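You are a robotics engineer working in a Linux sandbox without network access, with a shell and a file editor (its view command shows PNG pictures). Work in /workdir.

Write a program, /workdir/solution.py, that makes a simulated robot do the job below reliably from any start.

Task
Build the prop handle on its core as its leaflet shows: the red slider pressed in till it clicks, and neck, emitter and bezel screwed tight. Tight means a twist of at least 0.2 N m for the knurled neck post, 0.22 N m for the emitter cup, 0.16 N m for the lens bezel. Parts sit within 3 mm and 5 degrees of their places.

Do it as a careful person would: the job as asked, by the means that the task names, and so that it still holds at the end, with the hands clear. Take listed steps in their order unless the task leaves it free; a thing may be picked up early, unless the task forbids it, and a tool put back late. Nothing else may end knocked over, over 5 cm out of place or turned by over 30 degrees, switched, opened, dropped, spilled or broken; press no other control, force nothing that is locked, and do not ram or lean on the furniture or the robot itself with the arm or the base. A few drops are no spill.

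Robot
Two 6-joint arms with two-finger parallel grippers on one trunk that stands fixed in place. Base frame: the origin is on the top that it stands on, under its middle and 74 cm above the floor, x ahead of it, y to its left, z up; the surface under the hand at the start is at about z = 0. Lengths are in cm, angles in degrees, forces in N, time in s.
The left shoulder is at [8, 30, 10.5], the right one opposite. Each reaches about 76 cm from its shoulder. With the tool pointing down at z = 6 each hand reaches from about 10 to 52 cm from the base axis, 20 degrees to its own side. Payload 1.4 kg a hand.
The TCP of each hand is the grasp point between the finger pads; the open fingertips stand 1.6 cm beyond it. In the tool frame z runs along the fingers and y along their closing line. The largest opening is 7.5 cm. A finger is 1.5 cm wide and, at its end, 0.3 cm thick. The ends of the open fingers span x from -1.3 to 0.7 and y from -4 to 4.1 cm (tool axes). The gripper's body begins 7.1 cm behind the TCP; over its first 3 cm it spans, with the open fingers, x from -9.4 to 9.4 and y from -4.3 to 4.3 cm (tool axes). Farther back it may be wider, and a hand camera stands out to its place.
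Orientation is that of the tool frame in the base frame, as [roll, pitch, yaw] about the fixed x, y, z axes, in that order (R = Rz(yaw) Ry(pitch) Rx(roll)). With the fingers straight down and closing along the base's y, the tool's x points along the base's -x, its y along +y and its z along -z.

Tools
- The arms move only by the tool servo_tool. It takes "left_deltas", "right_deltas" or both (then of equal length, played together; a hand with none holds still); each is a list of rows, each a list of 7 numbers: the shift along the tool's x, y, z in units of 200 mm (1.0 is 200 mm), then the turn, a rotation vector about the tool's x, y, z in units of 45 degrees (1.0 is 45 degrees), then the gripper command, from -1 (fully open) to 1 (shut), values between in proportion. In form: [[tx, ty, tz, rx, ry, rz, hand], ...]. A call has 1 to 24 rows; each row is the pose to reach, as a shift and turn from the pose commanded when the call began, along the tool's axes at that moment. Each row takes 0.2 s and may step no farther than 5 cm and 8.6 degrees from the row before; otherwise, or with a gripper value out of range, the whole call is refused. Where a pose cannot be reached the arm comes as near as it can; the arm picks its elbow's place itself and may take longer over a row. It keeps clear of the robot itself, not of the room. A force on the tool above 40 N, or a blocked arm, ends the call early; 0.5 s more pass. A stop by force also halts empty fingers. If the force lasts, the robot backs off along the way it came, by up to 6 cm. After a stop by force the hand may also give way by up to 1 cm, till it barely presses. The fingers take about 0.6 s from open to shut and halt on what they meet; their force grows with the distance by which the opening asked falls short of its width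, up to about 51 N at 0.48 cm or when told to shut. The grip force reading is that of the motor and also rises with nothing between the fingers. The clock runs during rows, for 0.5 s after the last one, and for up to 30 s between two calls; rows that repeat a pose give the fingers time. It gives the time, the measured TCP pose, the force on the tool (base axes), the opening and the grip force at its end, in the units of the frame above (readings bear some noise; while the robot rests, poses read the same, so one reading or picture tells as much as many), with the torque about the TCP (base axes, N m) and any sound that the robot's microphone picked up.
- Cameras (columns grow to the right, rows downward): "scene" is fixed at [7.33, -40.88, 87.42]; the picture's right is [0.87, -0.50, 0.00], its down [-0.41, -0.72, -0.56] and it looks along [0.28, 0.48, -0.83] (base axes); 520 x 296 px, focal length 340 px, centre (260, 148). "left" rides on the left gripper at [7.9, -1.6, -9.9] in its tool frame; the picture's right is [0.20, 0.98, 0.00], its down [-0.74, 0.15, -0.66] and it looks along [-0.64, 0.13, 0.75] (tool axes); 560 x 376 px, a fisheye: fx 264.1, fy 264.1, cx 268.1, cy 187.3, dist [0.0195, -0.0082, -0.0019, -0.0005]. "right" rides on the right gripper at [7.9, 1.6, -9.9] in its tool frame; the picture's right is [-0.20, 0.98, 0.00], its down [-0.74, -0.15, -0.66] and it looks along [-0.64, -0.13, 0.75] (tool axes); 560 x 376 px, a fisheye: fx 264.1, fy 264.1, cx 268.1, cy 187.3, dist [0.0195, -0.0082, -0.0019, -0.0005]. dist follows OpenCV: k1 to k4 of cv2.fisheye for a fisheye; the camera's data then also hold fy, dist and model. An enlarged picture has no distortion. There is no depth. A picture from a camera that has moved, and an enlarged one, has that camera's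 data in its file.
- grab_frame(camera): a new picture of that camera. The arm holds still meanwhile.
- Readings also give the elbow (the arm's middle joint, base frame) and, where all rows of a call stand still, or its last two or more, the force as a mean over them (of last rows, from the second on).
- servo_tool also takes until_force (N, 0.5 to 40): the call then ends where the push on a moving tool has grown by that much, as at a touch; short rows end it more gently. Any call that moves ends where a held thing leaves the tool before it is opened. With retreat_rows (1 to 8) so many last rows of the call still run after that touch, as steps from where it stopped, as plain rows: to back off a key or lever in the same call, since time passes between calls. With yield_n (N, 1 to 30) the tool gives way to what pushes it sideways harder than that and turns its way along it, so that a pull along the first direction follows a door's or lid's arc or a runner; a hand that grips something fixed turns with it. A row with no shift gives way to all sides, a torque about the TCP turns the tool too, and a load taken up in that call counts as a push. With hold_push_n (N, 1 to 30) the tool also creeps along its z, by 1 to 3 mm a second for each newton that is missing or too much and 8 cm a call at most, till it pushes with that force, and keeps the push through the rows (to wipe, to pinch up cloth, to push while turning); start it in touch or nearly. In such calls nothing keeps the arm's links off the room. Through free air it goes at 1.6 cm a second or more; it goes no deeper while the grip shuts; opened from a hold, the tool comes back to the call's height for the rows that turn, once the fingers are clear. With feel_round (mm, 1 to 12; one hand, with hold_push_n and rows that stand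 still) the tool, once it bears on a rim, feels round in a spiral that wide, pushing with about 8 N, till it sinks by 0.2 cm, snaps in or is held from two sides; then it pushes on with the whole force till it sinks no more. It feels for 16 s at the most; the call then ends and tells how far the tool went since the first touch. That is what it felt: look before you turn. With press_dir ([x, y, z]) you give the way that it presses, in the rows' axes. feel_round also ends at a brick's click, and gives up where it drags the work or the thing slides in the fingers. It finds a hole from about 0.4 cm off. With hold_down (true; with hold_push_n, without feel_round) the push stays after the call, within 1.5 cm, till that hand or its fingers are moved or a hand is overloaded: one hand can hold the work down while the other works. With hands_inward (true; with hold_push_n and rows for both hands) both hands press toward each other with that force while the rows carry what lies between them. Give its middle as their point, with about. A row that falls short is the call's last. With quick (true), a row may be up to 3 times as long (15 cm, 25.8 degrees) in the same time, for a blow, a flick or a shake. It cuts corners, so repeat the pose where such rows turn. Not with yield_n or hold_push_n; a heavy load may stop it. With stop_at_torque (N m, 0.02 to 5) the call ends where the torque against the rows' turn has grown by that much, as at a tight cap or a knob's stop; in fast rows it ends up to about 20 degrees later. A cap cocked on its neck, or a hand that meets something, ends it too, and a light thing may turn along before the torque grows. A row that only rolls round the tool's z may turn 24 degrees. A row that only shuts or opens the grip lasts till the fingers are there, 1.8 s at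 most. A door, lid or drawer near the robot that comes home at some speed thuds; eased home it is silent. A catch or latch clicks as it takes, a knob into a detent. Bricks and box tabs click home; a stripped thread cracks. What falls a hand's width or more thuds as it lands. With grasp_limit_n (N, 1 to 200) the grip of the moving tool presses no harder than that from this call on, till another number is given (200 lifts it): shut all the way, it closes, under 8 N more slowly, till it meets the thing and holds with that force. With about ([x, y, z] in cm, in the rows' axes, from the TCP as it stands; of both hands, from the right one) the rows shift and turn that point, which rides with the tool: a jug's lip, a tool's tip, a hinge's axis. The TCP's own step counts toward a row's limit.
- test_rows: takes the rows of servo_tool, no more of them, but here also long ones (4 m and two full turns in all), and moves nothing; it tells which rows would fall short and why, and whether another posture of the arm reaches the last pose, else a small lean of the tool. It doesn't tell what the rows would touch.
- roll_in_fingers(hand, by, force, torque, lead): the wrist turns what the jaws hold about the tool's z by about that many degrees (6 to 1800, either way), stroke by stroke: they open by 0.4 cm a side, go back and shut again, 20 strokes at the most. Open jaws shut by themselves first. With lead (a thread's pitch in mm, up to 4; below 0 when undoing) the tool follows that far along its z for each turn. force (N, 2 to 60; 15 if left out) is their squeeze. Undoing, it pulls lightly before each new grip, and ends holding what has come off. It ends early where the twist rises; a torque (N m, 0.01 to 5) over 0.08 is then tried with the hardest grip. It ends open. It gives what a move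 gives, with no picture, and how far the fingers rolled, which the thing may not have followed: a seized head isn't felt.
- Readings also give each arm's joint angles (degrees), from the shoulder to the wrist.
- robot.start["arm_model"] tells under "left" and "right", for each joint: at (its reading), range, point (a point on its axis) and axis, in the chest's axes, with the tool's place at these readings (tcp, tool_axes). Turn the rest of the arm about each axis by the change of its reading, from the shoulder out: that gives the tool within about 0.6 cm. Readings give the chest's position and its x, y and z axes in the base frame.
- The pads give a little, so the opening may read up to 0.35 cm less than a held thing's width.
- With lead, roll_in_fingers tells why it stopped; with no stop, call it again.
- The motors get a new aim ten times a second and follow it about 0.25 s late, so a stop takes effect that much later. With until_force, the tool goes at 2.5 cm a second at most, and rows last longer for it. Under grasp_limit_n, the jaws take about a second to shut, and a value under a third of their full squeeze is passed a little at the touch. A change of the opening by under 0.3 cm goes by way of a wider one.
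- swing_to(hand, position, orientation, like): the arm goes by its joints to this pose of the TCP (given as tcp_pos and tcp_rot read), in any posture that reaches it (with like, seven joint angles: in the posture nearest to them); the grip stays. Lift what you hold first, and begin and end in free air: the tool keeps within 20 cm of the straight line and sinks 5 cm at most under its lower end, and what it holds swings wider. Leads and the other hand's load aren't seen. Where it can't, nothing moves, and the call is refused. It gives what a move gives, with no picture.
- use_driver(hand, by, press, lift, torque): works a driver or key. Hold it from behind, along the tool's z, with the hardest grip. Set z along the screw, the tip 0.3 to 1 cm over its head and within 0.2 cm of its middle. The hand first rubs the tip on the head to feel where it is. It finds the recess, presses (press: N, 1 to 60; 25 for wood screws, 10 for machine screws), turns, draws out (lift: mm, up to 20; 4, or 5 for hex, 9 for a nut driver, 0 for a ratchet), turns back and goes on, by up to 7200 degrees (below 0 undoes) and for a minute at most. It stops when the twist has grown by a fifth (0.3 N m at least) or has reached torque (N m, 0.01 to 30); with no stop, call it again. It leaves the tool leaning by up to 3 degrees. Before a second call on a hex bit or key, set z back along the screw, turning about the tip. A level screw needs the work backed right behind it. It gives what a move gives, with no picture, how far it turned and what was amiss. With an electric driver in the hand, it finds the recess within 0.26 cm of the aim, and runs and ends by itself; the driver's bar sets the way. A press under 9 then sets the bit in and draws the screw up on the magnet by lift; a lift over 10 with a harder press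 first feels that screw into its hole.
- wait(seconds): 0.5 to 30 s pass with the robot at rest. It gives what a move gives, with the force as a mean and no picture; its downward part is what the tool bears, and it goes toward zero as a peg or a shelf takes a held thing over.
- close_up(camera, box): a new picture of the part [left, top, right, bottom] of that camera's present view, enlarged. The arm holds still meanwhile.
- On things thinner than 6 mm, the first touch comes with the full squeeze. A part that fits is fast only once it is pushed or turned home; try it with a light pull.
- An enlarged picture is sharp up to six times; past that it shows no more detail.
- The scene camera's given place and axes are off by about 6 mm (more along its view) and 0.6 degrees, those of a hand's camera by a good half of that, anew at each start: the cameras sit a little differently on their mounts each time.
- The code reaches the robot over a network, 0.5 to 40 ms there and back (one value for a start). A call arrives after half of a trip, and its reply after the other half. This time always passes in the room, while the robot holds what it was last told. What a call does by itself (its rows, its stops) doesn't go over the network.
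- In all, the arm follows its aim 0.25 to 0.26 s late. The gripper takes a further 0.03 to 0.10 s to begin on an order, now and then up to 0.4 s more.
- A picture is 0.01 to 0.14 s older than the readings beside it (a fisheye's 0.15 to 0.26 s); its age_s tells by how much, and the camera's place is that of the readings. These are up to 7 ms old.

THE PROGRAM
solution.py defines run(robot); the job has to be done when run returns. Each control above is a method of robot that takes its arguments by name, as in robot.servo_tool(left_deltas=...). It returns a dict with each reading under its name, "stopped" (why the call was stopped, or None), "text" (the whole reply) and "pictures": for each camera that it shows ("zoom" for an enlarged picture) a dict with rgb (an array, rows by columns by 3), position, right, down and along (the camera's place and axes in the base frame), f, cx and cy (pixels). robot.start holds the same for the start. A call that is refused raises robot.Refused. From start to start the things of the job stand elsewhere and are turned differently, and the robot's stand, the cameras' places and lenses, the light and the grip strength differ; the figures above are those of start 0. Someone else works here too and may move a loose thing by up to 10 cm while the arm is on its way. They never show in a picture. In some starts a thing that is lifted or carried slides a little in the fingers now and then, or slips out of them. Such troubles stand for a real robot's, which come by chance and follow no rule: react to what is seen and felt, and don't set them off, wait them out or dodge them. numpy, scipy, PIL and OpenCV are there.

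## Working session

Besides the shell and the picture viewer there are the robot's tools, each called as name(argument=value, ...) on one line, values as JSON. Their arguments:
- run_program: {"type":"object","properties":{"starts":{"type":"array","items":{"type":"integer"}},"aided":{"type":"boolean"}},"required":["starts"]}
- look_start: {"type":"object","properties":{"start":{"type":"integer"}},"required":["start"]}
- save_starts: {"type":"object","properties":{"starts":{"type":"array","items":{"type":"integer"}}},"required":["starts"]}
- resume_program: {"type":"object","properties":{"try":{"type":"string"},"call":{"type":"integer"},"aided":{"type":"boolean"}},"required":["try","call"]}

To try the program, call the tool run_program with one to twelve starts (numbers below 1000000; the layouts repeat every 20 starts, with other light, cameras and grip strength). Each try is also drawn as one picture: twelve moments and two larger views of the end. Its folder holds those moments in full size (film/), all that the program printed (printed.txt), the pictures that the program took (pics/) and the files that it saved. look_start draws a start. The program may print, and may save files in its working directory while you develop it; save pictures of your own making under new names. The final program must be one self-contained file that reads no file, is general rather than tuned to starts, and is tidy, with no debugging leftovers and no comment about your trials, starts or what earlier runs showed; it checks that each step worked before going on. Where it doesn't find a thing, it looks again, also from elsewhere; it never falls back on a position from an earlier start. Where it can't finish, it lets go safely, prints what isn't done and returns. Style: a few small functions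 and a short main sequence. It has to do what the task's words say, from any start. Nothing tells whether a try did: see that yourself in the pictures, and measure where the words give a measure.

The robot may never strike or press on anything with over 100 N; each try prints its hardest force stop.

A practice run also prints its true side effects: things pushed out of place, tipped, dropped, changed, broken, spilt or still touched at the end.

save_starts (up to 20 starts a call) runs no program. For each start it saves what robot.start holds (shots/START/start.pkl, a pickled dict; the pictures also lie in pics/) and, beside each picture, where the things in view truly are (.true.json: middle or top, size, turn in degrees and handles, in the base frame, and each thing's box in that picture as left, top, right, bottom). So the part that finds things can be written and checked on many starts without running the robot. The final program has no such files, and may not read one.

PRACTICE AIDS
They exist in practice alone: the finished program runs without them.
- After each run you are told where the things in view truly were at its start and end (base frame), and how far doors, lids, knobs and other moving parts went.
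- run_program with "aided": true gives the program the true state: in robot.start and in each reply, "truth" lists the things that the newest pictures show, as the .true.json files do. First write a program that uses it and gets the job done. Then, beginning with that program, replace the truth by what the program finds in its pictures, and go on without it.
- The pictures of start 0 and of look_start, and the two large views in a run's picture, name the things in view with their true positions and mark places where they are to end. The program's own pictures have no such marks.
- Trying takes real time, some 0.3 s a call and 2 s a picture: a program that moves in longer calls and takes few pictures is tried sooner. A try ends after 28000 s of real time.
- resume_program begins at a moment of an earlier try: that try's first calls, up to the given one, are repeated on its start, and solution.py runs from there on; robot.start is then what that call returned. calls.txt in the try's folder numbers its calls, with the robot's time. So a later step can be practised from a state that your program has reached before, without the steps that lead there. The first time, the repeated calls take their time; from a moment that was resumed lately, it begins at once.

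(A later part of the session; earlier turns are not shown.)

View /workdir/v/a.png

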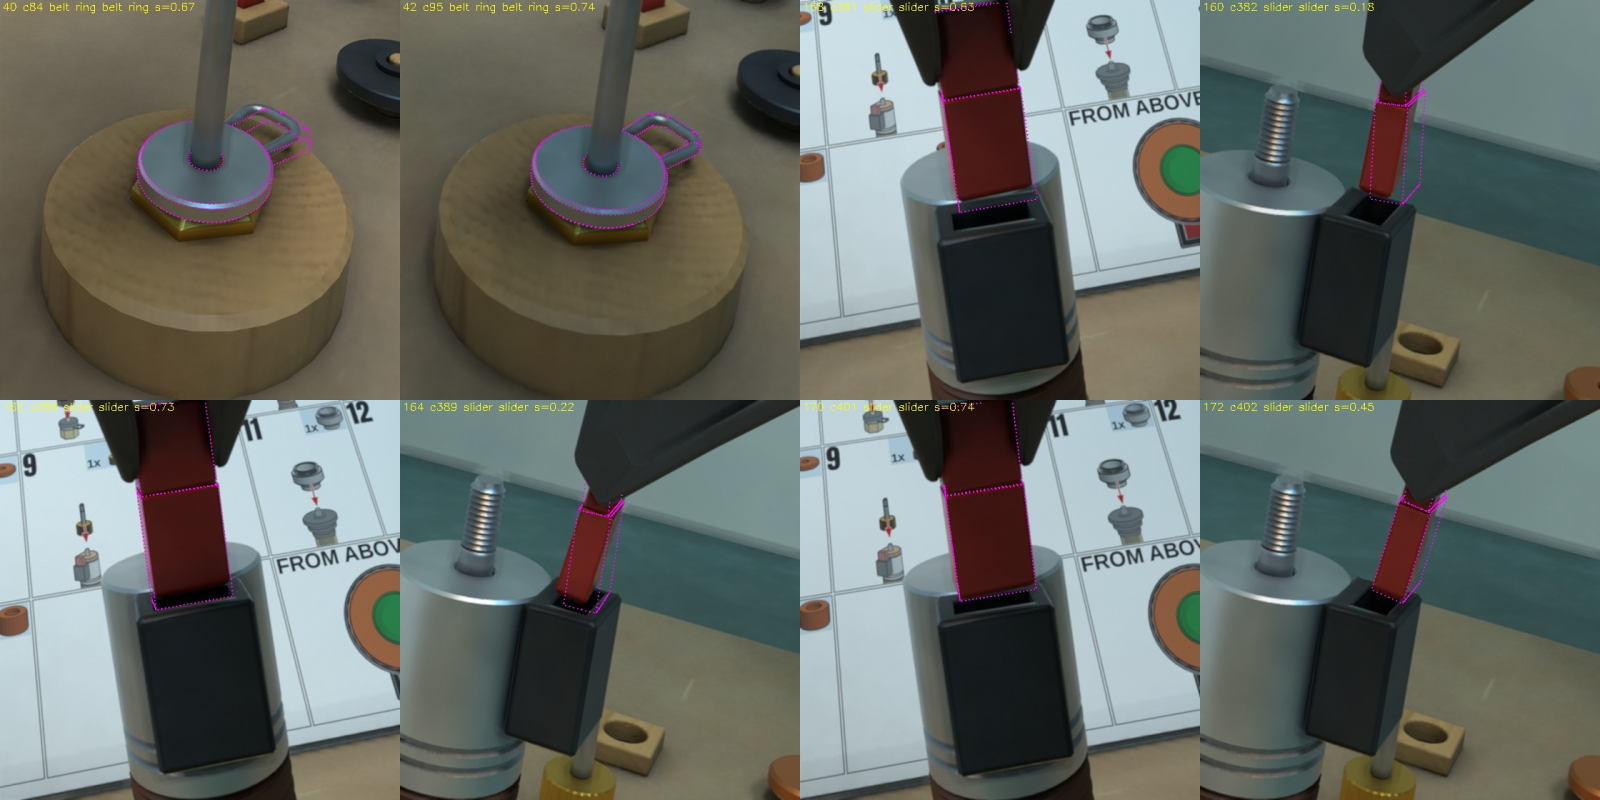

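```bash
cd /workdir && ls && wc -l src/*.py && cat src/a_geom.py src/b_vision.py
```

```text
__pycache__
exp
pics
runs
shots
solution.py
src
start0
tools
v
  232 src/a_geom.py
  192 src/b_vision.py
  273 src/c_arm.py
  222 src/d_kit.py
  121 src/e_plan.py
  446 src/f_job.py
 1486 total
"""Builds the prop handle on its core, as its leaflet shows.

The hands' cameras are fitted to the kit, which also calibrates the arms. Every part is then measured in
the fingers against its seat, from two sides, before it goes on. Units: cm, degrees, N (twists: radians).
"""
import copy
from functools import lru_cache
from itertools import product

import cv2
import numpy as np
from scipy.spatial import ConvexHull
from scipy.spatial.distance import cdist
from scipy.spatial.transform import Rotation

UP = np.array([0., 0., 1.])


class Trouble(Exception):
    """A step has not worked."""


# ---------------------------------------------------------------- poses

def unit(v):
    return v / (np.linalg.norm(v, axis=-1, keepdims=True) + 1e-12)


def rotv(v):
    return Rotation.from_rotvec(v).as_matrix()


def rot(axis, degrees):
    """Rotation about the x (0), y (1) or z (2) axis."""
    c, s, i, j = np.cos(np.radians(degrees)), np.sin(np.radians(degrees)), (axis + 1) % 3, (axis + 2) % 3
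    R = np.eye(3)
    R[i, i], R[i, j], R[j, i], R[j, j] = c, -s, s, c
    return R


def pose(p=(0, 0, 0), R=np.eye(3)):
    T = np.eye(4)
    T[:3, :3], T[:3, 3] = R, p
    return T


def inv(T):
    return pose(-T[:3, 3] @ T[:3, :3], T[:3, :3].T)


def apply(T, points):
    return np.asarray(points, float) @ T[:3, :3].T + T[:3, 3]


def raised(T, dz):
    return pose(dz * UP) @ T


def twist(x, origin):
    """The motion that turns by x[3:] about origin and shifts by x[:3]."""
    R = rotv(x[3:])
    return pose(origin + x[:3] - R @ origin, R)


def twist_between(A, B, origin=None):
    """The twist about origin (A's own, if none is given) that carries pose A to pose B."""
    D, origin = B @ inv(A), A[:3, 3] if origin is None else origin
    return np.r_[apply(D, origin) - origin, Rotation.from_matrix(D[:3, :3]).as_rotvec()]


def angle(u, v):
    return np.degrees(np.arccos(np.clip(unit(u) @ unit(v), -1, 1)))


def wrapped(degrees):
    return (degrees + 180) % 360 - 180


def heading_of(T):
    """How far a pose is turned about the upright."""
    return np.degrees(np.arctan2(-T[0, 1], T[1, 1]))


def spread(shift, turn):
    """Covariance of a twist, from standard deviations in cm and degrees."""
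    return np.diag(np.r_[np.ones(3) * shift, np.ones(3) * np.radians(turn)] ** 2 + 1e-10)


# ---------------------------------------------------------------- shapes

class Lathe:
    """A solid of revolution about z. Its profile of (radius, height) runs from the foot outward and up."""
    CELL = .02

    def __init__(self, *profile):
        self.profile = np.array(profile, float)
        self.steps = np.diff(self.profile, axis=0)
        self.lengths, self.normals = np.linalg.norm(self.steps, axis=1), unit(self.steps)[:, ::-1] * [1, -1]
        self.radius, self.top = self.profile.max(0)
        self.foot = self.profile[:, 1].min()
        self.middle, self.extent = (self.foot + self.top) / 2 * UP, np.hypot(self.radius, (self.top - self.foot) / 2)
        cells = np.round((self.profile - [0, self.foot - .1]) / self.CELL).astype(np.int32)
        self.mask = cv2.erode(cv2.fillPoly(np.zeros(cells.max(0)[::-1] + 6, np.uint8), [cells], 1), np.ones((3, 3)))

    def edges(self, eye, step, fine):
        """Points (step apart) and tangents of the rims and flanks, without details smaller than fine."""
        points, tangents = [np.zeros((0, 3))], [np.zeros((0, 3))]
        for i, (r, z) in enumerate(self.profile[1:-1]):
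            a = np.linspace(0, 2 * np.pi, max(8, int(2 * np.pi * r / step)), endpoint=False)
            out = np.c_[np.cos(a), np.sin(a)]
            facing = np.c_[out @ eye[:2] - r, np.full(len(a), eye[2] - z)] @ self.normals[i:i + 2].T > 0
            crease = self.lengths[i + 1] > fine and self.normals[i] @ self.normals[i + 1] < .8
            out = out[facing.any(1) if crease else facing[:, 0] != facing[:, 1]]
            points.append(np.c_[r * out, np.full(len(out), z)])
            tangents.append(np.c_[-out[:, 1], out[:, 0], np.zeros(len(out))])
        for i in np.flatnonzero((self.normals[:, 0] > .1) & (self.lengths > fine)):
            (r, z), (nr, nz), n = self.profile[i], self.normals[i], max(1, int(self.lengths[i] / step))
            cosine = (nr * r + nz * (z - eye[2])) / (nr * np.hypot(*eye[:2]) + 1e-9)
            rz = np.linspace(*self.profile[i:i + 2], 2 * n + 1)[1::2]
            for sign in (-1, 1) if abs(cosine) < 1 else ():
                a = np.arctan2(eye[1], eye[0]) + sign * np.arccos(cosine)
                points.append(np.c_[rz[:, 0] * np.cos(a), rz[:, 0] * np.sin(a), rz[:, 1]])
                tangents.append(np.tile([-nz * np.cos(a), -nz * np.sin(a), nr], (n, 1)))
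        return np.concatenate(points), np.concatenate(tangents)

    def hides(self, points, eye):
        d = unit(eye - points)
        a, b = (d[:, :2] ** 2).sum(1) + 1e-9, (points[:, :2] * d[:, :2]).sum(1)
        root = np.sqrt(np.maximum(b * b - a * ((points[:, :2] ** 2).sum(1) - self.radius ** 2), 0))
        ends = np.sort(([self.foot, self.top] - points[:, 2:]) / (d[:, 2:] + 1e-9), axis=1)
        near = np.maximum(np.maximum((-b - root) / a, ends[:, 0]), .05)
        far = np.minimum(np.minimum((-b + root) / a, ends[:, 1]), np.linalg.norm(eye - points, axis=1))
        hidden = far > near
        q = points[hidden, None] + d[hidden, None] * np.linspace(near[hidden], far[hidden], 24).T[..., None]
        hidden[hidden] = self.holds(q).any(1)
        return hidden

    def holds(self, points):
        cells = np.stack([points[..., 2] - self.foot + .1, np.hypot(points[..., 0], points[..., 1])], -1) / self.CELL
        cells = np.clip(np.round(cells).astype(int), 0, np.array(self.mask.shape) - 1)
        return self.mask[cells[..., 0], cells[..., 1]] > 0

    def distance(self, points):
        offsets = np.c_[np.hypot(points[:, 0], points[:, 1]), points[:, 2]][:, None] - self.profile[:-1]
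        along = ((offsets * self.steps).sum(2) / self.lengths ** 2).clip(0, 1)
        return np.linalg.norm(offsets - along[..., None] * self.steps, axis=2).min(1) * np.where(self.holds(points), -1, 1)


class Hull:
    """The convex solid round some corners. A hollow one only shows its edges and hides nothing."""

    def __init__(self, corners, hollow=False):
        self.corners, self.hollow = np.array(corners, float), hollow
        hull = ConvexHull(self.corners)
        self.planes, self.top = hull.equations, self.corners[:, 2].max()
        self.middle = self.corners.mean(0)
        self.extent = np.linalg.norm(self.corners - self.middle, axis=1).max()
        self.creases = [(f, g, np.delete(hull.simplices[f], k)) for f, others in enumerate(hull.neighbors)
                        for k, g in enumerate(others) if f < g and self.planes[f, :3] @ self.planes[g, :3] < .9999]

    def edges(self, eye, step, fine):
        points, tangents = [np.zeros((0, 3))], [np.zeros((0, 3))]
        facing = self.planes[:, :3] @ eye + self.planes[:, 3] > 0
        for f, g, ends in self.creases:
            if facing[f] != facing[g] or facing[f] and self.planes[f, :3] @ self.planes[g, :3] < .6:
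                a, b = self.corners[ends]
                n = max(1, int(np.linalg.norm(b - a) / step))
                points.append(np.linspace(a, b, 2 * n + 1)[1::2])
                tangents.append(np.tile(unit(b - a), (n, 1)))
        return np.concatenate(points), np.concatenate(tangents)

    def hides(self, points, eye):
        depth = -(points @ self.planes[:, :3].T + self.planes[:, 3]) - .01
        rate = (eye - points) @ self.planes[:, :3].T + 1e-12
        near = np.where(rate < 0, depth / rate, 0).max(1).clip(0)
        return (np.where(rate > 0, depth / rate, 1).min(1).clip(None, 1) > near) & (not self.hollow)

    def distance(self, points):
        return (points @ self.planes[:, :3].T + self.planes[:, 3]).max(-1)


def block(xs, ys, zs, hollow=False):
    return Hull([(x, y, z) for x in xs for y in ys for z in zs], hollow)


class Body:
    """Some shapes at a pose."""
    loose = False  # true of a part that has no peg or rest to hold it

    def __init__(self, name, shapes, T):
        self.name, self.shapes, self.T, self.height = name, shapes, T, max(shape.top for shape in shapes)

    @property
    def p(self):
        return self.T[:3, 3]

    @property
    def middle(self):
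        return apply(self.T, self.height / 2 * UP)

    @property
    def tilt(self):
        return angle(self.T[:3, 2], UP)

    def at(self, T):
        return Body(self.name, self.shapes, T)

    def clearance(self, spheres, limit):
        """The least distance from spheres (rows of x, y, z, radius), if it is under limit."""
        local = (spheres[:, :3] - self.p) @ self.T[:3, :3]
        for shape in self.shapes:
            near = np.linalg.norm(local - shape.middle, axis=1) - spheres[:, 3] < shape.extent + limit
            if near.any():
                limit = min(limit, (shape.distance(local[near]) - spheres[near, 3]).min())
        return limit


class Spheres:
    """An obstacle made of spheres."""

    def __init__(self, spheres):
        self.spheres, self.T, self.shapes = spheres, np.eye(4), [self]

    def hides(self, points, eye):
        offsets = self.spheres[:, :3] - eye
        along = np.clip(unit(points - eye) @ offsets.T, 0, np.linalg.norm(points - eye, axis=1)[:, None])
        return ((offsets ** 2).sum(1) - along ** 2 < self.spheres[:, 3] ** 2).any(1)

    def clearance(self, spheres, limit):
        return min(limit, (cdist(spheres[:, :3], self.spheres[:, :3]) - spheres[:, 3:] - self.spheres[:, 3]).min())


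# ---------------------------------------------------------------- fitting shapes to pictures

class View:
    """A picture, its camera's pose T and its colour gradients."""

    def __init__(self, picture, T=None):
        axes = np.array([picture[k] for k in ('right', 'down', 'along')]).T
        self.T = pose(picture['position'], Rotation.from_matrix(axes).as_matrix()) if T is None else T
        self.rgb, self.f, self.dist = picture['rgb'], picture['f'], picture.get('dist')
        self.centre, self.size = np.array([picture['cx'], picture['cy']]) - .5, np.array(self.rgb.shape[1::-1])
        self.tones = np.sqrt(self.rgb.astype(np.float32) / 255 + .02)
        self.gradients = self.slopes(self.tones, .8 if self.dist is not None else 1.2)

    @staticmethod
    def slopes(tones, blur):
        smooth = cv2.GaussianBlur(tones, (0, 0), blur)
        return cv2.Sobel(smooth, cv2.CV_32F, 1, 0) / 8, cv2.Sobel(smooth, cv2.CV_32F, 0, 1) / 8

    def shrunk(self, times):
        view = copy.copy(self)
        view.tones = cv2.resize(self.tones, None, fx=1 / times, fy=1 / times, interpolation=cv2.INTER_AREA)
        view.f, view.centre, view.size = self.f / times, (self.centre + .5) / times - .5, np.array(view.tones.shape[1::-1])
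        view.gradients = self.slopes(view.tones, .8)
        return view

    def edge_field(self, shrink):
        """Edge strength times cosine and sine of twice the edge's direction, in a smaller picture."""
        gx, gy = self.slopes(cv2.resize(self.tones, None, fx=1 / shrink, fy=1 / shrink, interpolation=cv2.INTER_AREA), .8)
        xx, yy, xy = (gx * gx).sum(2), (gy * gy).sum(2), (gx * gy).sum(2)
        return np.dstack([xx - yy, 2 * xy]) / (xx + yy + .012 ** 2)[..., None]

    @property
    def eye(self):
        return self.T[:3, 3]

    def bend(self, t):
        return 1 + sum(k * t ** (2 * i + 2) for i, k in enumerate(self.dist))

    def project(self, points):
        v = (np.asarray(points, float) - self.eye) @ self.T[:3, :3]
        if self.dist is None:
            return v[..., :2] / np.maximum(v[..., 2:], 1e-3) * self.f + self.centre
        t = np.arctan2(np.linalg.norm(v[..., :2], axis=-1, keepdims=True), v[..., 2:]).clip(0, 1.6)
        return unit(v[..., :2]) * t * self.bend(t) * self.f + self.centre

    def ray(self, pixels):
        d = (np.asarray(pixels, float) - self.centre) / self.f
        if self.dist is None:
            return unit(np.concatenate([d, np.ones_like(d[..., :1])], -1)) @ self.T[:3, :3].T
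        t = r = np.linalg.norm(d, axis=-1, keepdims=True)
        for _ in range(6):
            t = r / self.bend(t)
        return np.concatenate([unit(d) * np.sin(t), np.cos(t)], -1) @ self.T[:3, :3].T

    def shows(self, points, margin=4):
        u = self.project(points)
        inside = ((u > margin) & (u < self.size - margin)).all(-1)
        return inside if self.dist is None else inside & (np.linalg.norm(u - self.centre, axis=-1) < 1.05 * self.f)


def sample(image, pixels):
    grid = pixels.reshape(-1, pixels.shape[-2], 2).astype(np.float32)
    return cv2.remap(image, grid[..., 0], grid[..., 1], cv2.INTER_LINEAR).reshape(*pixels.shape[:-1], -1)


def unhidden(view, points, bodies):
    keep = view.shows(points)
    for body in bodies:
        local = inv(body.T)
        for shape in body.shapes:
            keep[keep] = ~shape.hides(apply(local, points[keep]), apply(local, view.eye))
    return keep


def outline(view, bodies, blockers=(), spacing=3):
    """The bodies' visible edges: points, pixels, normals in the picture, and the index of the body."""
    rows = [np.zeros((0, 7))]
    for i, body in enumerate(bodies):
        eye = apply(inv(body.T), view.eye)
        pixel = np.linalg.norm(eye - [0, 0, np.clip(eye[2], 0, body.height)]) / view.f
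        for shape in body.shapes:
            points, tangents = shape.edges(eye, spacing * pixel, 5 * pixel)
            rows.append(np.c_[apply(body.T, points), tangents @ body.T[:3, :3].T, np.full(len(points), i)])
    rows = np.concatenate(rows)
    rows = rows[unhidden(view, rows[:, :3], [*bodies, *blockers])]
    pixels = view.project(rows[:, :3])
    along = unit(view.project(rows[:, :3] + .01 * rows[:, 3:6]) - pixels)
    return rows[:, :3], pixels, along[:, ::-1] * [-1, 1], rows[:, 6].astype(int)


def nearest_edges(view, pixels, normals, reach):
    """How far along each normal the picture has an edge, and how clear it is (0 to 1)."""
    steps = np.arange(-reach - .5, reach + .51, .5)
    gx, gy = (sample(g, pixels[:, None] + normals[:, None] * steps[:, None]) for g in view.gradients)
    nx, ny = normals[:, None, :1], normals[:, None, 1:]
    across, along = np.linalg.norm(gx * nx + gy * ny, axis=-1), np.linalg.norm(gx * ny - gy * nx, axis=-1)
    middle = across[:, 1:-1]
    peak = (middle >= across[:, :-2]) & (middle > across[:, 2:]) & (middle > 1.5 * along[:, 1:-1])
    i, j = np.arange(len(pixels)), (peak * middle / (middle + .015) * np.exp(-(steps[1:-1] / reach) ** 2)).argmax(1)
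    a, b, c = across[i, j], across[i, j + 1], across[i, j + 2]
    return steps[j + 1] + peak[i, j] * .25 * (a - c) / np.minimum(a - 2 * b + c, -1e-9), peak[i, j] * b * b / (b * b + .01 ** 2)


class Fit:
    """The twist x about origin, of prior covariance C, that lays some bodies on their edges in some views.

    It gives the motion, what the edges tell about x (information), and the share found (score) of all edge points (count).
    """

    def __init__(self, views, bodies, origin, C, blockers=(), guesses=3):
        self.views, self.bodies, self.origin, self.C, self.blockers = views, bodies, origin, C, blockers
        self.stiffness = np.linalg.inv(C)
        starts, reach = self.search(guesses)
        trials = [self.refine(x, (reach, reach * .7, reach * .5), 6) for x in starts]
        best = max(trials, key=lambda trial: trial[2] - .002 * trial[0] @ self.stiffness @ trial[0])
        self.x, self.information, self.score, self.count = self.refine(best[0], (max(3, reach / 2), 3, 2.5), 3)
        self.motion = twist(self.x, origin)

    def moved(self, x):
        return [body.at(twist(x, self.origin) @ body.T) for body in self.bodies]

    def shift_maps(self, view, root):
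        """For each body in a view: its middle, the picture's shrink, and how well it matches at each shift."""
        points, pixels, normals, index = outline(view, self.bodies, self.blockers)
        if len(points) < 12:
            return []
        strays = [view.project(apply(twist(x, self.origin), points)) - pixels for x in root.T]
        stray = 3 * np.sqrt(np.square(strays).sum(0)).max(1).mean()
        shrink = int(np.clip(np.ceil(max(stray / 45, view.f / np.linalg.norm(points - view.eye, axis=1).mean() / 25)), 1, 5))
        span = int(np.clip(stray / shrink, 4, 60))
        field = cv2.GaussianBlur(view.edge_field(shrink), (0, 0), 1.)
        field = np.pad(field.transpose(2, 0, 1), ((0, 0), (span, span + 1), (span, span + 1)))
        cells = np.round((pixels + .5) / shrink - .5).astype(int)
        weights = np.c_[normals[:, 0] ** 2 - normals[:, 1] ** 2, 2 * normals[:, 0] * normals[:, 1]].astype(np.float32)
        maps = []
        for i in np.flatnonzero(np.bincount(index) > 8):
            own = np.flatnonzero(index == i)[::shrink]
            total = sum(a * field[0, y:y + 2 * span + 1, x:x + 2 * span + 1] + b * field[1, y:y + 2 * span + 1, x:x + 2 * span + 1]
                        for (x, y), (a, b) in zip(cells[own], weights[own]))
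            maps.append((view, points[own].mean(0), shrink, (total / (len(own) + 8)).clip(0) ** 2))
        return maps

    def search(self, guesses):
        """A random search over the prior that narrows step by step; gives some distinct good twists."""
        root, random = np.linalg.cholesky(self.C), np.random.default_rng(0)
        maps = [m for view in self.views for m in self.shift_maps(view, root)]
        if not maps:
            return [np.zeros(6)], 4
        z = random.normal(size=(8000, 6)) * 1.3
        widest = max(len(m[3]) for m in maps) / 90
        for k, slack in enumerate((7, 5, 3, 2, 1, 1, 0)):
            slack, x, shifts = int(slack * widest + .5), z @ root.T, []
            turns, score = rotv(x[:, 3:]), -.004 * (z ** 2).sum(1) * np.sqrt(len(maps))
            for view, middle, shrink, match in maps:
                shifts.append((view.project(turns @ (middle - self.origin) + self.origin + x[:, :3]) - view.project(middle)) / shrink)
                match = cv2.GaussianBlur(cv2.dilate(match, np.ones((2 * slack + 1,) * 2)), (0, 0), .3 + slack / 2)
                score += sample(match, shifts[-1][None] + len(match) // 2)[0, :, 0]
            order = np.argsort(-score)[:200]
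            x, shifts = x[order], np.concatenate(shifts, 1)[order]
            z = np.r_[z[order], np.repeat(z[order], 15, 0) + random.normal(size=(3000, 6)) * .4 * .72 ** k]
        chosen = []
        for i in range(len(x)):
            if len(chosen) < guesses and all(np.abs(shifts[i] - shifts[j]).max() > 3 for j in chosen):
                chosen.append(i)
        return x[chosen], 2 + 2 * max(m[2] for m in maps)

    def refine(self, x, reaches, spacing):
        """Robust least squares on the distances to the nearest edges."""
        for reach in reaches:
            rows = [np.zeros((0, 8))]
            for view in self.views:
                points, pixels, normals, _ = outline(view, self.moved(x), self.blockers, spacing)
                if len(points):
                    g = np.stack([((view.project(points + 1e-3 * e) - pixels) * normals).sum(1) for e in np.eye(3)], 1) / 1e-3
                    lever = np.cross(points - self.origin - x[:3], g)
                    rows.append(np.column_stack([g, lever, *nearest_edges(view, pixels, normals, max(reach, 2))]))
            rows = np.concatenate(rows)
            J, offset, clear, step = rows[:, :6], rows[:, 6], rows[:, 7], np.zeros(6)
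            for _ in range(5):
                weight = clear / (1 + ((offset - J @ step) / (max(reach, 2) / 3)) ** 2) ** 2 * spacing / 12
                information = J.T @ (J * weight[:, None])
                step = np.linalg.solve(information + self.stiffness, J.T @ (weight * offset) - self.stiffness @ x)
            x = x + step
        return x, information, (clear * (np.abs(offset - J @ step) < 1.2)).sum() / (len(J) + 5), len(J)

    def update(self, x, C, J, noise):
        """A Kalman step on a state x of covariance C, of which this fit has seen J times the error."""
        own = np.linalg.inv(self.information + 1e-3 * self.stiffness)
        gain = C @ J.T @ np.linalg.inv(J @ C @ J.T + noise + own)
        return x + gain @ (self.x + own @ self.stiffness @ self.x), C - gain @ J @ C
```

```bash
cd /workdir && cat src/c_arm.py
```

```text
# ---------------------------------------------------------------- the arms

LIMITS = np.array([[-148, -88, 2, -88, 2, -118], [173, 118, 175, 88, 178, 118]], float)
SHOULDER, UPPER_ARM, FOREARM, WRIST, HAND = (6, 30, 10.5), 26.4, (24.5, 0, 6), 7.39, (4.4, 0, 16.64)
MASSES, STIFFNESS = np.array([1.5, 1., .45, .4, .7]), np.radians([80, 80, 80, 20, 10, 10])  # kg; N m a degree
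OPEN = 7.5


def leaning(heading, lean):
    """The hand's orientation with its fingers leaning away from straight down, toward heading."""
    return rot(2, heading) @ rot(1, 180 - lean)


def forward(q, side):
    """The TCP's pose, and a point and the axis of each joint."""
    turret = rot(2, -side * q[0])
    base = np.array(SHOULDER) * [1, side, 1]
    shoulder = base + turret @ [2, 0, 0]
    elbow = shoulder + turret @ rot(1, q[1]) @ [0, 0, UPPER_ARM]
    knuckle = elbow + turret @ rot(1, q[1] + q[2] - 90) @ FOREARM
    pitched = turret @ rot(1, q[1] + q[2] + q[3] - 90)
    wrist = knuckle + pitched @ [WRIST, 0, 0]
    R = pitched @ rot(2, side * (q[4] - 90)) @ rot(0, -side * q[5]) @ rot(1, 90)
    axes = [-side * UP, turret[:, 1], turret[:, 1], turret[:, 1], side * pitched[:, 2], -side * R[:, 2]]
    return pose(wrist + R @ HAND, R), np.array([base, shoulder, elbow, knuckle, wrist, wrist]), np.array(axes)


def inverse(T, side):
    """The joint angles for a pose of the TCP; far beyond the limits where the arm is too short."""
    w = T[:3, 3] - T[:3, :3] @ HAND - np.array(SHOULDER) * [1, side, 1]
    azimuth = np.degrees(np.arctan2(w[1], w[0]))
    R = rot(2, -azimuth) @ T[:3, :3]
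    pitch = wrapped(np.degrees(np.arctan2(-R[2, 2], R[0, 2])) - 90) + 90
    yaw = np.degrees(np.arcsin(np.clip(R[1, 2], -1, 1)))
    roll = (rot(1, pitch) @ rot(2, yaw)).T @ R[:, 1]
    x, _, z = rot(2, -azimuth) @ w - [2, 0, 0] - rot(1, pitch) @ [WRIST, 0, 0]
    forearm = np.linalg.norm(FOREARM)
    cosine = (x * x + z * z - UPPER_ARM ** 2 - forearm ** 2) / (2 * UPPER_ARM * forearm)
    if abs(cosine) > 1:
        return np.full(6, 999.)
    bend = np.arccos(cosine)
    q2 = np.degrees(np.arctan2(x, z) - np.arctan2(forearm * np.sin(bend), UPPER_ARM + forearm * np.cos(bend)))
    q3 = np.degrees(bend + np.arctan2(FOREARM[2], FOREARM[0]))
    return np.array([-side * azimuth, q2, q3, pitch - q2 - q3 + 90, 90 + side * yaw,
                     -side * np.degrees(np.arctan2(roll[2], roll[1]))])


def gravity(q, side):
    """The torque of the arm's weight on each joint."""
    T, points, axes = forward(q, side)
    masses = [*(points[1:4] + points[2:5]) / 2, points[4] + 2 * T[:3, 2], apply(T, [-3.5, 0, -9])]
    levers = (np.array(masses)[None] - points[:, None]) * (np.triu(np.ones((6, 5)), -1) * MASSES)[..., None]
    return -.0981 * (np.cross(levers.sum(1), UP) * axes).sum(1)


class Calibration:
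    """A Kalman filter on how an arm differs from its readings.

    Its state: each joint's offset, sag under load and play, the camera's seat, and the kit's place from the arm.
    """
    MEAN = np.r_[np.zeros(6), 0, .05, .1, .55, .65, .3, .1, .07, .07, .07, .04, .04, np.zeros(12)]
    SIGMA = np.r_[1.5, 2, 2, 2, 2, 2.5, .001, .03, .04, .15, .3, .1, np.full(6, .04),
                  .35, .35, .35, np.radians([.35, .35, .35]), 1.2, 1.2, .2, np.radians([.2, .5, .01])]
    REST = np.array([.06, .06, .06, .12, .12, .15])

    def __init__(self, side, lens):
        self.side, self.lens, self.x, self.C = side, lens, self.MEAN.copy(), np.diag(self.SIGMA ** 2)

    def error(self, q, play, x):
        return x[:6] + x[6:12] * gravity(q, self.side) - x[12:18] * play

    def stand(self, x):
        return twist(x[24:], np.array(SHOULDER) * [1, self.side, 1])

    def tool(self, q, play, x=None):
        x = self.x if x is None else x
        return self.stand(x) @ forward(q + self.error(q, play, x), self.side)[0]

    def seat(self, x=None):
        """The camera's displacement on the hand."""
        return twist((self.x if x is None else x)[18:24], self.lens)

    def aim(self, T, play):
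        """The joint angles to ask for, so that the TCP truly comes to T."""
        q = inverse(inv(self.stand(self.x)) @ T, self.side)
        return q - self.error(q - self.x[:6], play, self.x)

    def camera_errors(self, q, play):
        """How the camera's twist depends on the state, and the covariance of what the state leaves unexplained."""
        def camera(x):
            return self.tool(q, play, x) @ self.seat(x) @ pose(self.lens)
        here = camera(self.x)
        J = np.array([twist_between(here, camera(self.x + 1e-4 * e)) / 1e-4 for e in np.eye(len(self.x))]).T
        return J, J[:, :6] * self.REST ** 2 @ J[:, :6].T + spread(.04, .08)

    def learn(self, J, rest, fit):
        """Takes in a fit of bodies to a view: the camera is off by the opposite twist."""
        self.x, self.C = fit.update(self.x, self.C, -J, rest)


@lru_cache(None)
def finger(sign):
    """A finger's shapes, with the tip of its pad at y = 0: a thin wedge and the rib behind it."""
    wedge = [(.66, 0, 1.6), (-.65, 0, 1.6), (.66, .29, 1.6), (-.65, .29, 1.6),
             (.66, .23, -6), (-6.9, .23, -6), (.66, 1.6, -6), (-6.9, .6, -6)]
    rib = [(.66, .04, .6), (-1.3, .04, .6), (.66, .23, -6), (-6.5, .23, -6), (.66, 2.77, -6), (-6.5, 2.3, -6)]
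    return [Hull(np.array(corners) * [1, sign, 1]) for corners in (wedge, rib)]


@lru_cache(None)
def hand_spheres(side):
    """Spheres (x, y, z, radius) that cover the shut hand, and how far each moves with the opening."""
    rows = [(x, y, -8, 2.3, 0) for x in (-1.3, -4.4, -7.4) for y in (-2.6, 0, 2.6)] + [(-4.4, 0, z, 3.6, 0) for z in (-12, -16.6)]
    rows += [(7.9, -1.6 * side, -9.9, 1.9, 0)] + [(x, -.2 * x * side, -11.5 + .15 * x, 1.3, 0) for x in (1, 3, 5)]
    for z in (1.6, 1.1, .5, -.2, -1, -2, -3.3, -4.6, -6):
        back = (1.6 - z) / 7.6
        for x in np.linspace(.66, -.65 - 6.25 * back, 3 + int(4 * back)):
            for y in (.23 * back, max(.29 + 1.31 * back, .29 - .414 * z)):
                rows += [(x, sign * y, z, .3 * back, sign / 2) for sign in (-1, 1)]
    return np.array(rows)


class Arm:
    """One arm. Poses are true ones, in the frame of the kit as the cameras see it."""

    def __init__(self, robot, name):
        self.robot, self.name, self.side = robot, name, 1 if name == 'left' else -1
        self.opening, self.play, self.load, self.watching, self.clicked = OPEN, np.zeros(6), None, None, False
        self.read(robot.start)
        self.commanded = self.reading
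        self.fisheye = View(robot.start['pictures'][name])
        self.mount = inv(self.reading) @ self.fisheye.T
        self.model = Calibration(self.side, self.mount[:3, 3])

    def read(self, reply):
        R = Rotation.from_euler('xyz', reply[self.name + '_tcp_rot'], degrees=True).as_matrix()
        self.reading = pose(reply[self.name + '_tcp_pos'], R)
        self.q, self.gap = inverse(self.reading, self.side), reply[self.name + '_finger_gap']
        self.force, self.moment = np.array(reply[self.name + '_contact_force']), np.array(reply[self.name + '_moment'])

    @property
    def T(self):
        return self.model.tool(self.q, self.play)

    @property
    def target(self):
        return self.model.tool(inverse(self.commanded, self.side), self.play)

    def room(self, T):
        """How many degrees the joint that is nearest to a limit has left at this pose."""
        q = self.model.aim(T, 0)
        return min((q - LIMITS[0]).min(), (LIMITS[1] - q).min(), q[2] - 25)

    def spheres(self, T, gap, load=None):
        """Spheres that cover upper arm (5), forearm (6), wrist and hand at a pose, and the load: a body at its pose in the hand."""
        hand, (_, joints, axes) = hand_spheres(self.side), forward(self.model.aim(T, 0), self.side)
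        shoulder, elbow, knuckle, wrist = apply(self.model.stand(self.model.x), joints[1:5])
        corner = knuckle + rotv(axes[1] * np.arctan2(FOREARM[2], FOREARM[0])) @ unit(elbow - knuckle) * FOREARM[0]
        rows = [np.c_[np.linspace(shoulder, elbow, 5), (7.5, 5, 5, 5, 5.5)],
                np.c_[np.linspace(corner, knuckle, 6), (5.5, 4.5, 4.5, 4.5, 4.5, 4.5)],
                np.c_[np.linspace(knuckle, wrist, 3)[1:] + np.outer((4.5, 6), axes[4] * self.side), (3.6, 4)],
                np.c_[apply(T, hand[:, :3] + np.outer(hand[:, 4], (0, gap, 0))), hand[:, 3]]]
        rows += [[[*apply(T @ load.T, shape.middle), shape.extent]] for shape in (load.shapes[:2] if load else ())]
        return np.concatenate(rows)

    def clearance(self, T, gap, obstacles, load=None, limit=2.):
        """How far the arm keeps from the obstacles and from itself, if that is under limit."""
        upper_arm, spheres = np.split(self.spheres(T, gap, load), [4])
        limit = Spheres(upper_arm).clearance(spheres[7:], limit)
        for obstacle in obstacles:
            limit = obstacle.clearance(spheres, limit)
            if limit < -.5:
                break
        return limit

    def servo(self, commands, free=True, **options):
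        """Plays poses as the motors read them. In free air, the next move makes up for what this one fell short."""
        for first in range(0, len(commands), 24):
            batch = commands[first:first + 24]
            steps = [twist_between(np.eye(4), inv(self.commanded) @ T) for T in batch]
            rows = [[*map(float, x[:3] / 20), *map(float, np.degrees(x[3:]) / 45), 1 - 2 * self.opening / OPEN] for x in steps]
            try:
                reply = self.robot.servo_tool(**{self.name + '_deltas': rows}, **options)
            except self.robot.Refused as refusal:
                raise Trouble(f'a move of the {self.name} arm was refused: {refusal}')
            reply['stopped'] = reply['stopped'] or ('out of reach' if 'out of reach' in reply['text'] else None)
            before = self.q
            self.read(reply)
            self.clicked |= any(sound in reply['text'].partition('heard:')[2] for sound in ('click', 'snap'))
            for change in np.diff([before, *([self.q] if reply['stopped'] else [inverse(T, self.side) for T in batch])], axis=0):
                self.play = np.clip(self.play + change / .7, -1, 1)
            self.commanded = self.reading if reply['stopped'] else batch[-1]
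            if reply['stopped']:
                break
        if free:
            self.commanded = twist(.6 * twist_between(self.commanded, self.reading), self.commanded[:3, 3]) @ self.commanded
        return reply

    def command(self, T):
        return forward(self.model.aim(T, self.play), self.side)[0]

    def follow(self, poses, step=4., turn=7., rest=0, **options):
        """Moves through poses along straight lines, in rows of at most step cm and turn degrees."""
        commands, here = [], self.target
        for T in poses:
            x = twist_between(here, T)
            n = int(np.ceil(max(np.linalg.norm(x[:3]) / step, np.degrees(np.linalg.norm(x[3:])) / turn, 1e-3)))
            commands += [self.command(twist(x * k / n, here[:3, 3]) @ here) for k in range(1, n + 1)]
            here = T
        return self.servo(commands + commands[-1:] * rest, **options)

    def settle(self, T, tolerance=.06):
        """Goes to a pose nearby, till the readings agree with it."""
        for _ in range(4):
            self.follow([T], step=1.5, rest=1)
            if np.linalg.norm(self.T[:3, 3] - T[:3, 3]) < tolerance:
                break

    def press(self, T, force):
        """Presses straight down at a pose: the command lies as far off as the soft joints give way."""
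        q = self.model.aim(T, self.play)
        _, points, axes = forward(q, self.side)
        torques = (np.cross(T[:3, 3] - points, -force * UP) * axes).sum(1) / 100
        self.servo([forward(q + torques * (1 / STIFFNESS + self.model.x[6:12]), self.side)[0]] * 3, free=False)

    def grip(self, opening, **options):
        self.opening = float(np.clip(opening, 0, OPEN))
        return self.servo([self.commanded], free=False, **options)

    def holds(self):
        return abs(self.gap - width_of(self.load.name, inv(self.load.T))) < .4

    def rest(self):
        """Stands still for so long that a picture shows the present pose."""
        self.servo([self.commanded] * 2, free=False)

    def fingers(self, T=None, gap=None):
        T, gap = self.T if T is None else T, self.gap if gap is None else gap
        return [Body('finger', finger(sign), T @ pose((0, sign * gap / 2, 0))) for sign in (-1, 1)]

    def look(self, point=None, radius=0.):
        """A view from the hand's camera: the whole of it, or enlarged to radius cm round a point."""
        seated = self.T @ self.model.seat()
        if point is None:
            return View(self.robot.grab_frame(camera=self.name)['pictures'][self.name], seated @ self.mount)
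        self.fisheye.T = seated @ self.mount
        half = np.clip(self.fisheye.f * np.arctan2(radius, np.linalg.norm(point - self.fisheye.eye)), 36, 180)
        middle = np.clip(self.fisheye.project(point), half, self.fisheye.size - half)
        box = [int(v) for v in (*(middle - half), *(middle + half))]
        return View(self.robot.close_up(camera=self.name, box=box)['pictures']['zoom'], seated @ self.mount)

    def register(self, view, bodies, blockers=(), enough=.4, doubt=.03):
        """Fits a view to bodies whose places are known within doubt, and learns from it. Gives the fit if it is good."""
        J, rest = self.model.camera_errors(self.q, self.play)
        rest = rest + spread(doubt, doubt)
        fit = Fit([view], bodies, view.eye, J @ self.model.C @ J.T + rest, blockers)
        if fit.score < enough:
            return None
        self.model.learn(J, rest, fit)
        view.T = inv(fit.motion) @ view.T
        return fit

    def find_fingers(self):
        """Learns the camera's seat from where it sees the open fingers."""
        view = self.look(apply(self.T, [0, 0, 0]), 5.5)
        view.T = inv(self.T) @ view.T
        J, rest = np.eye(len(self.model.x))[18:24], spread(.02, .3)
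        fit = Fit([view], self.fingers(np.eye(4)), view.eye, J @ self.model.C @ J.T)
        if fit.score > .3:
            self.model.learn(J, rest, fit)
        return fit.score > .3
```

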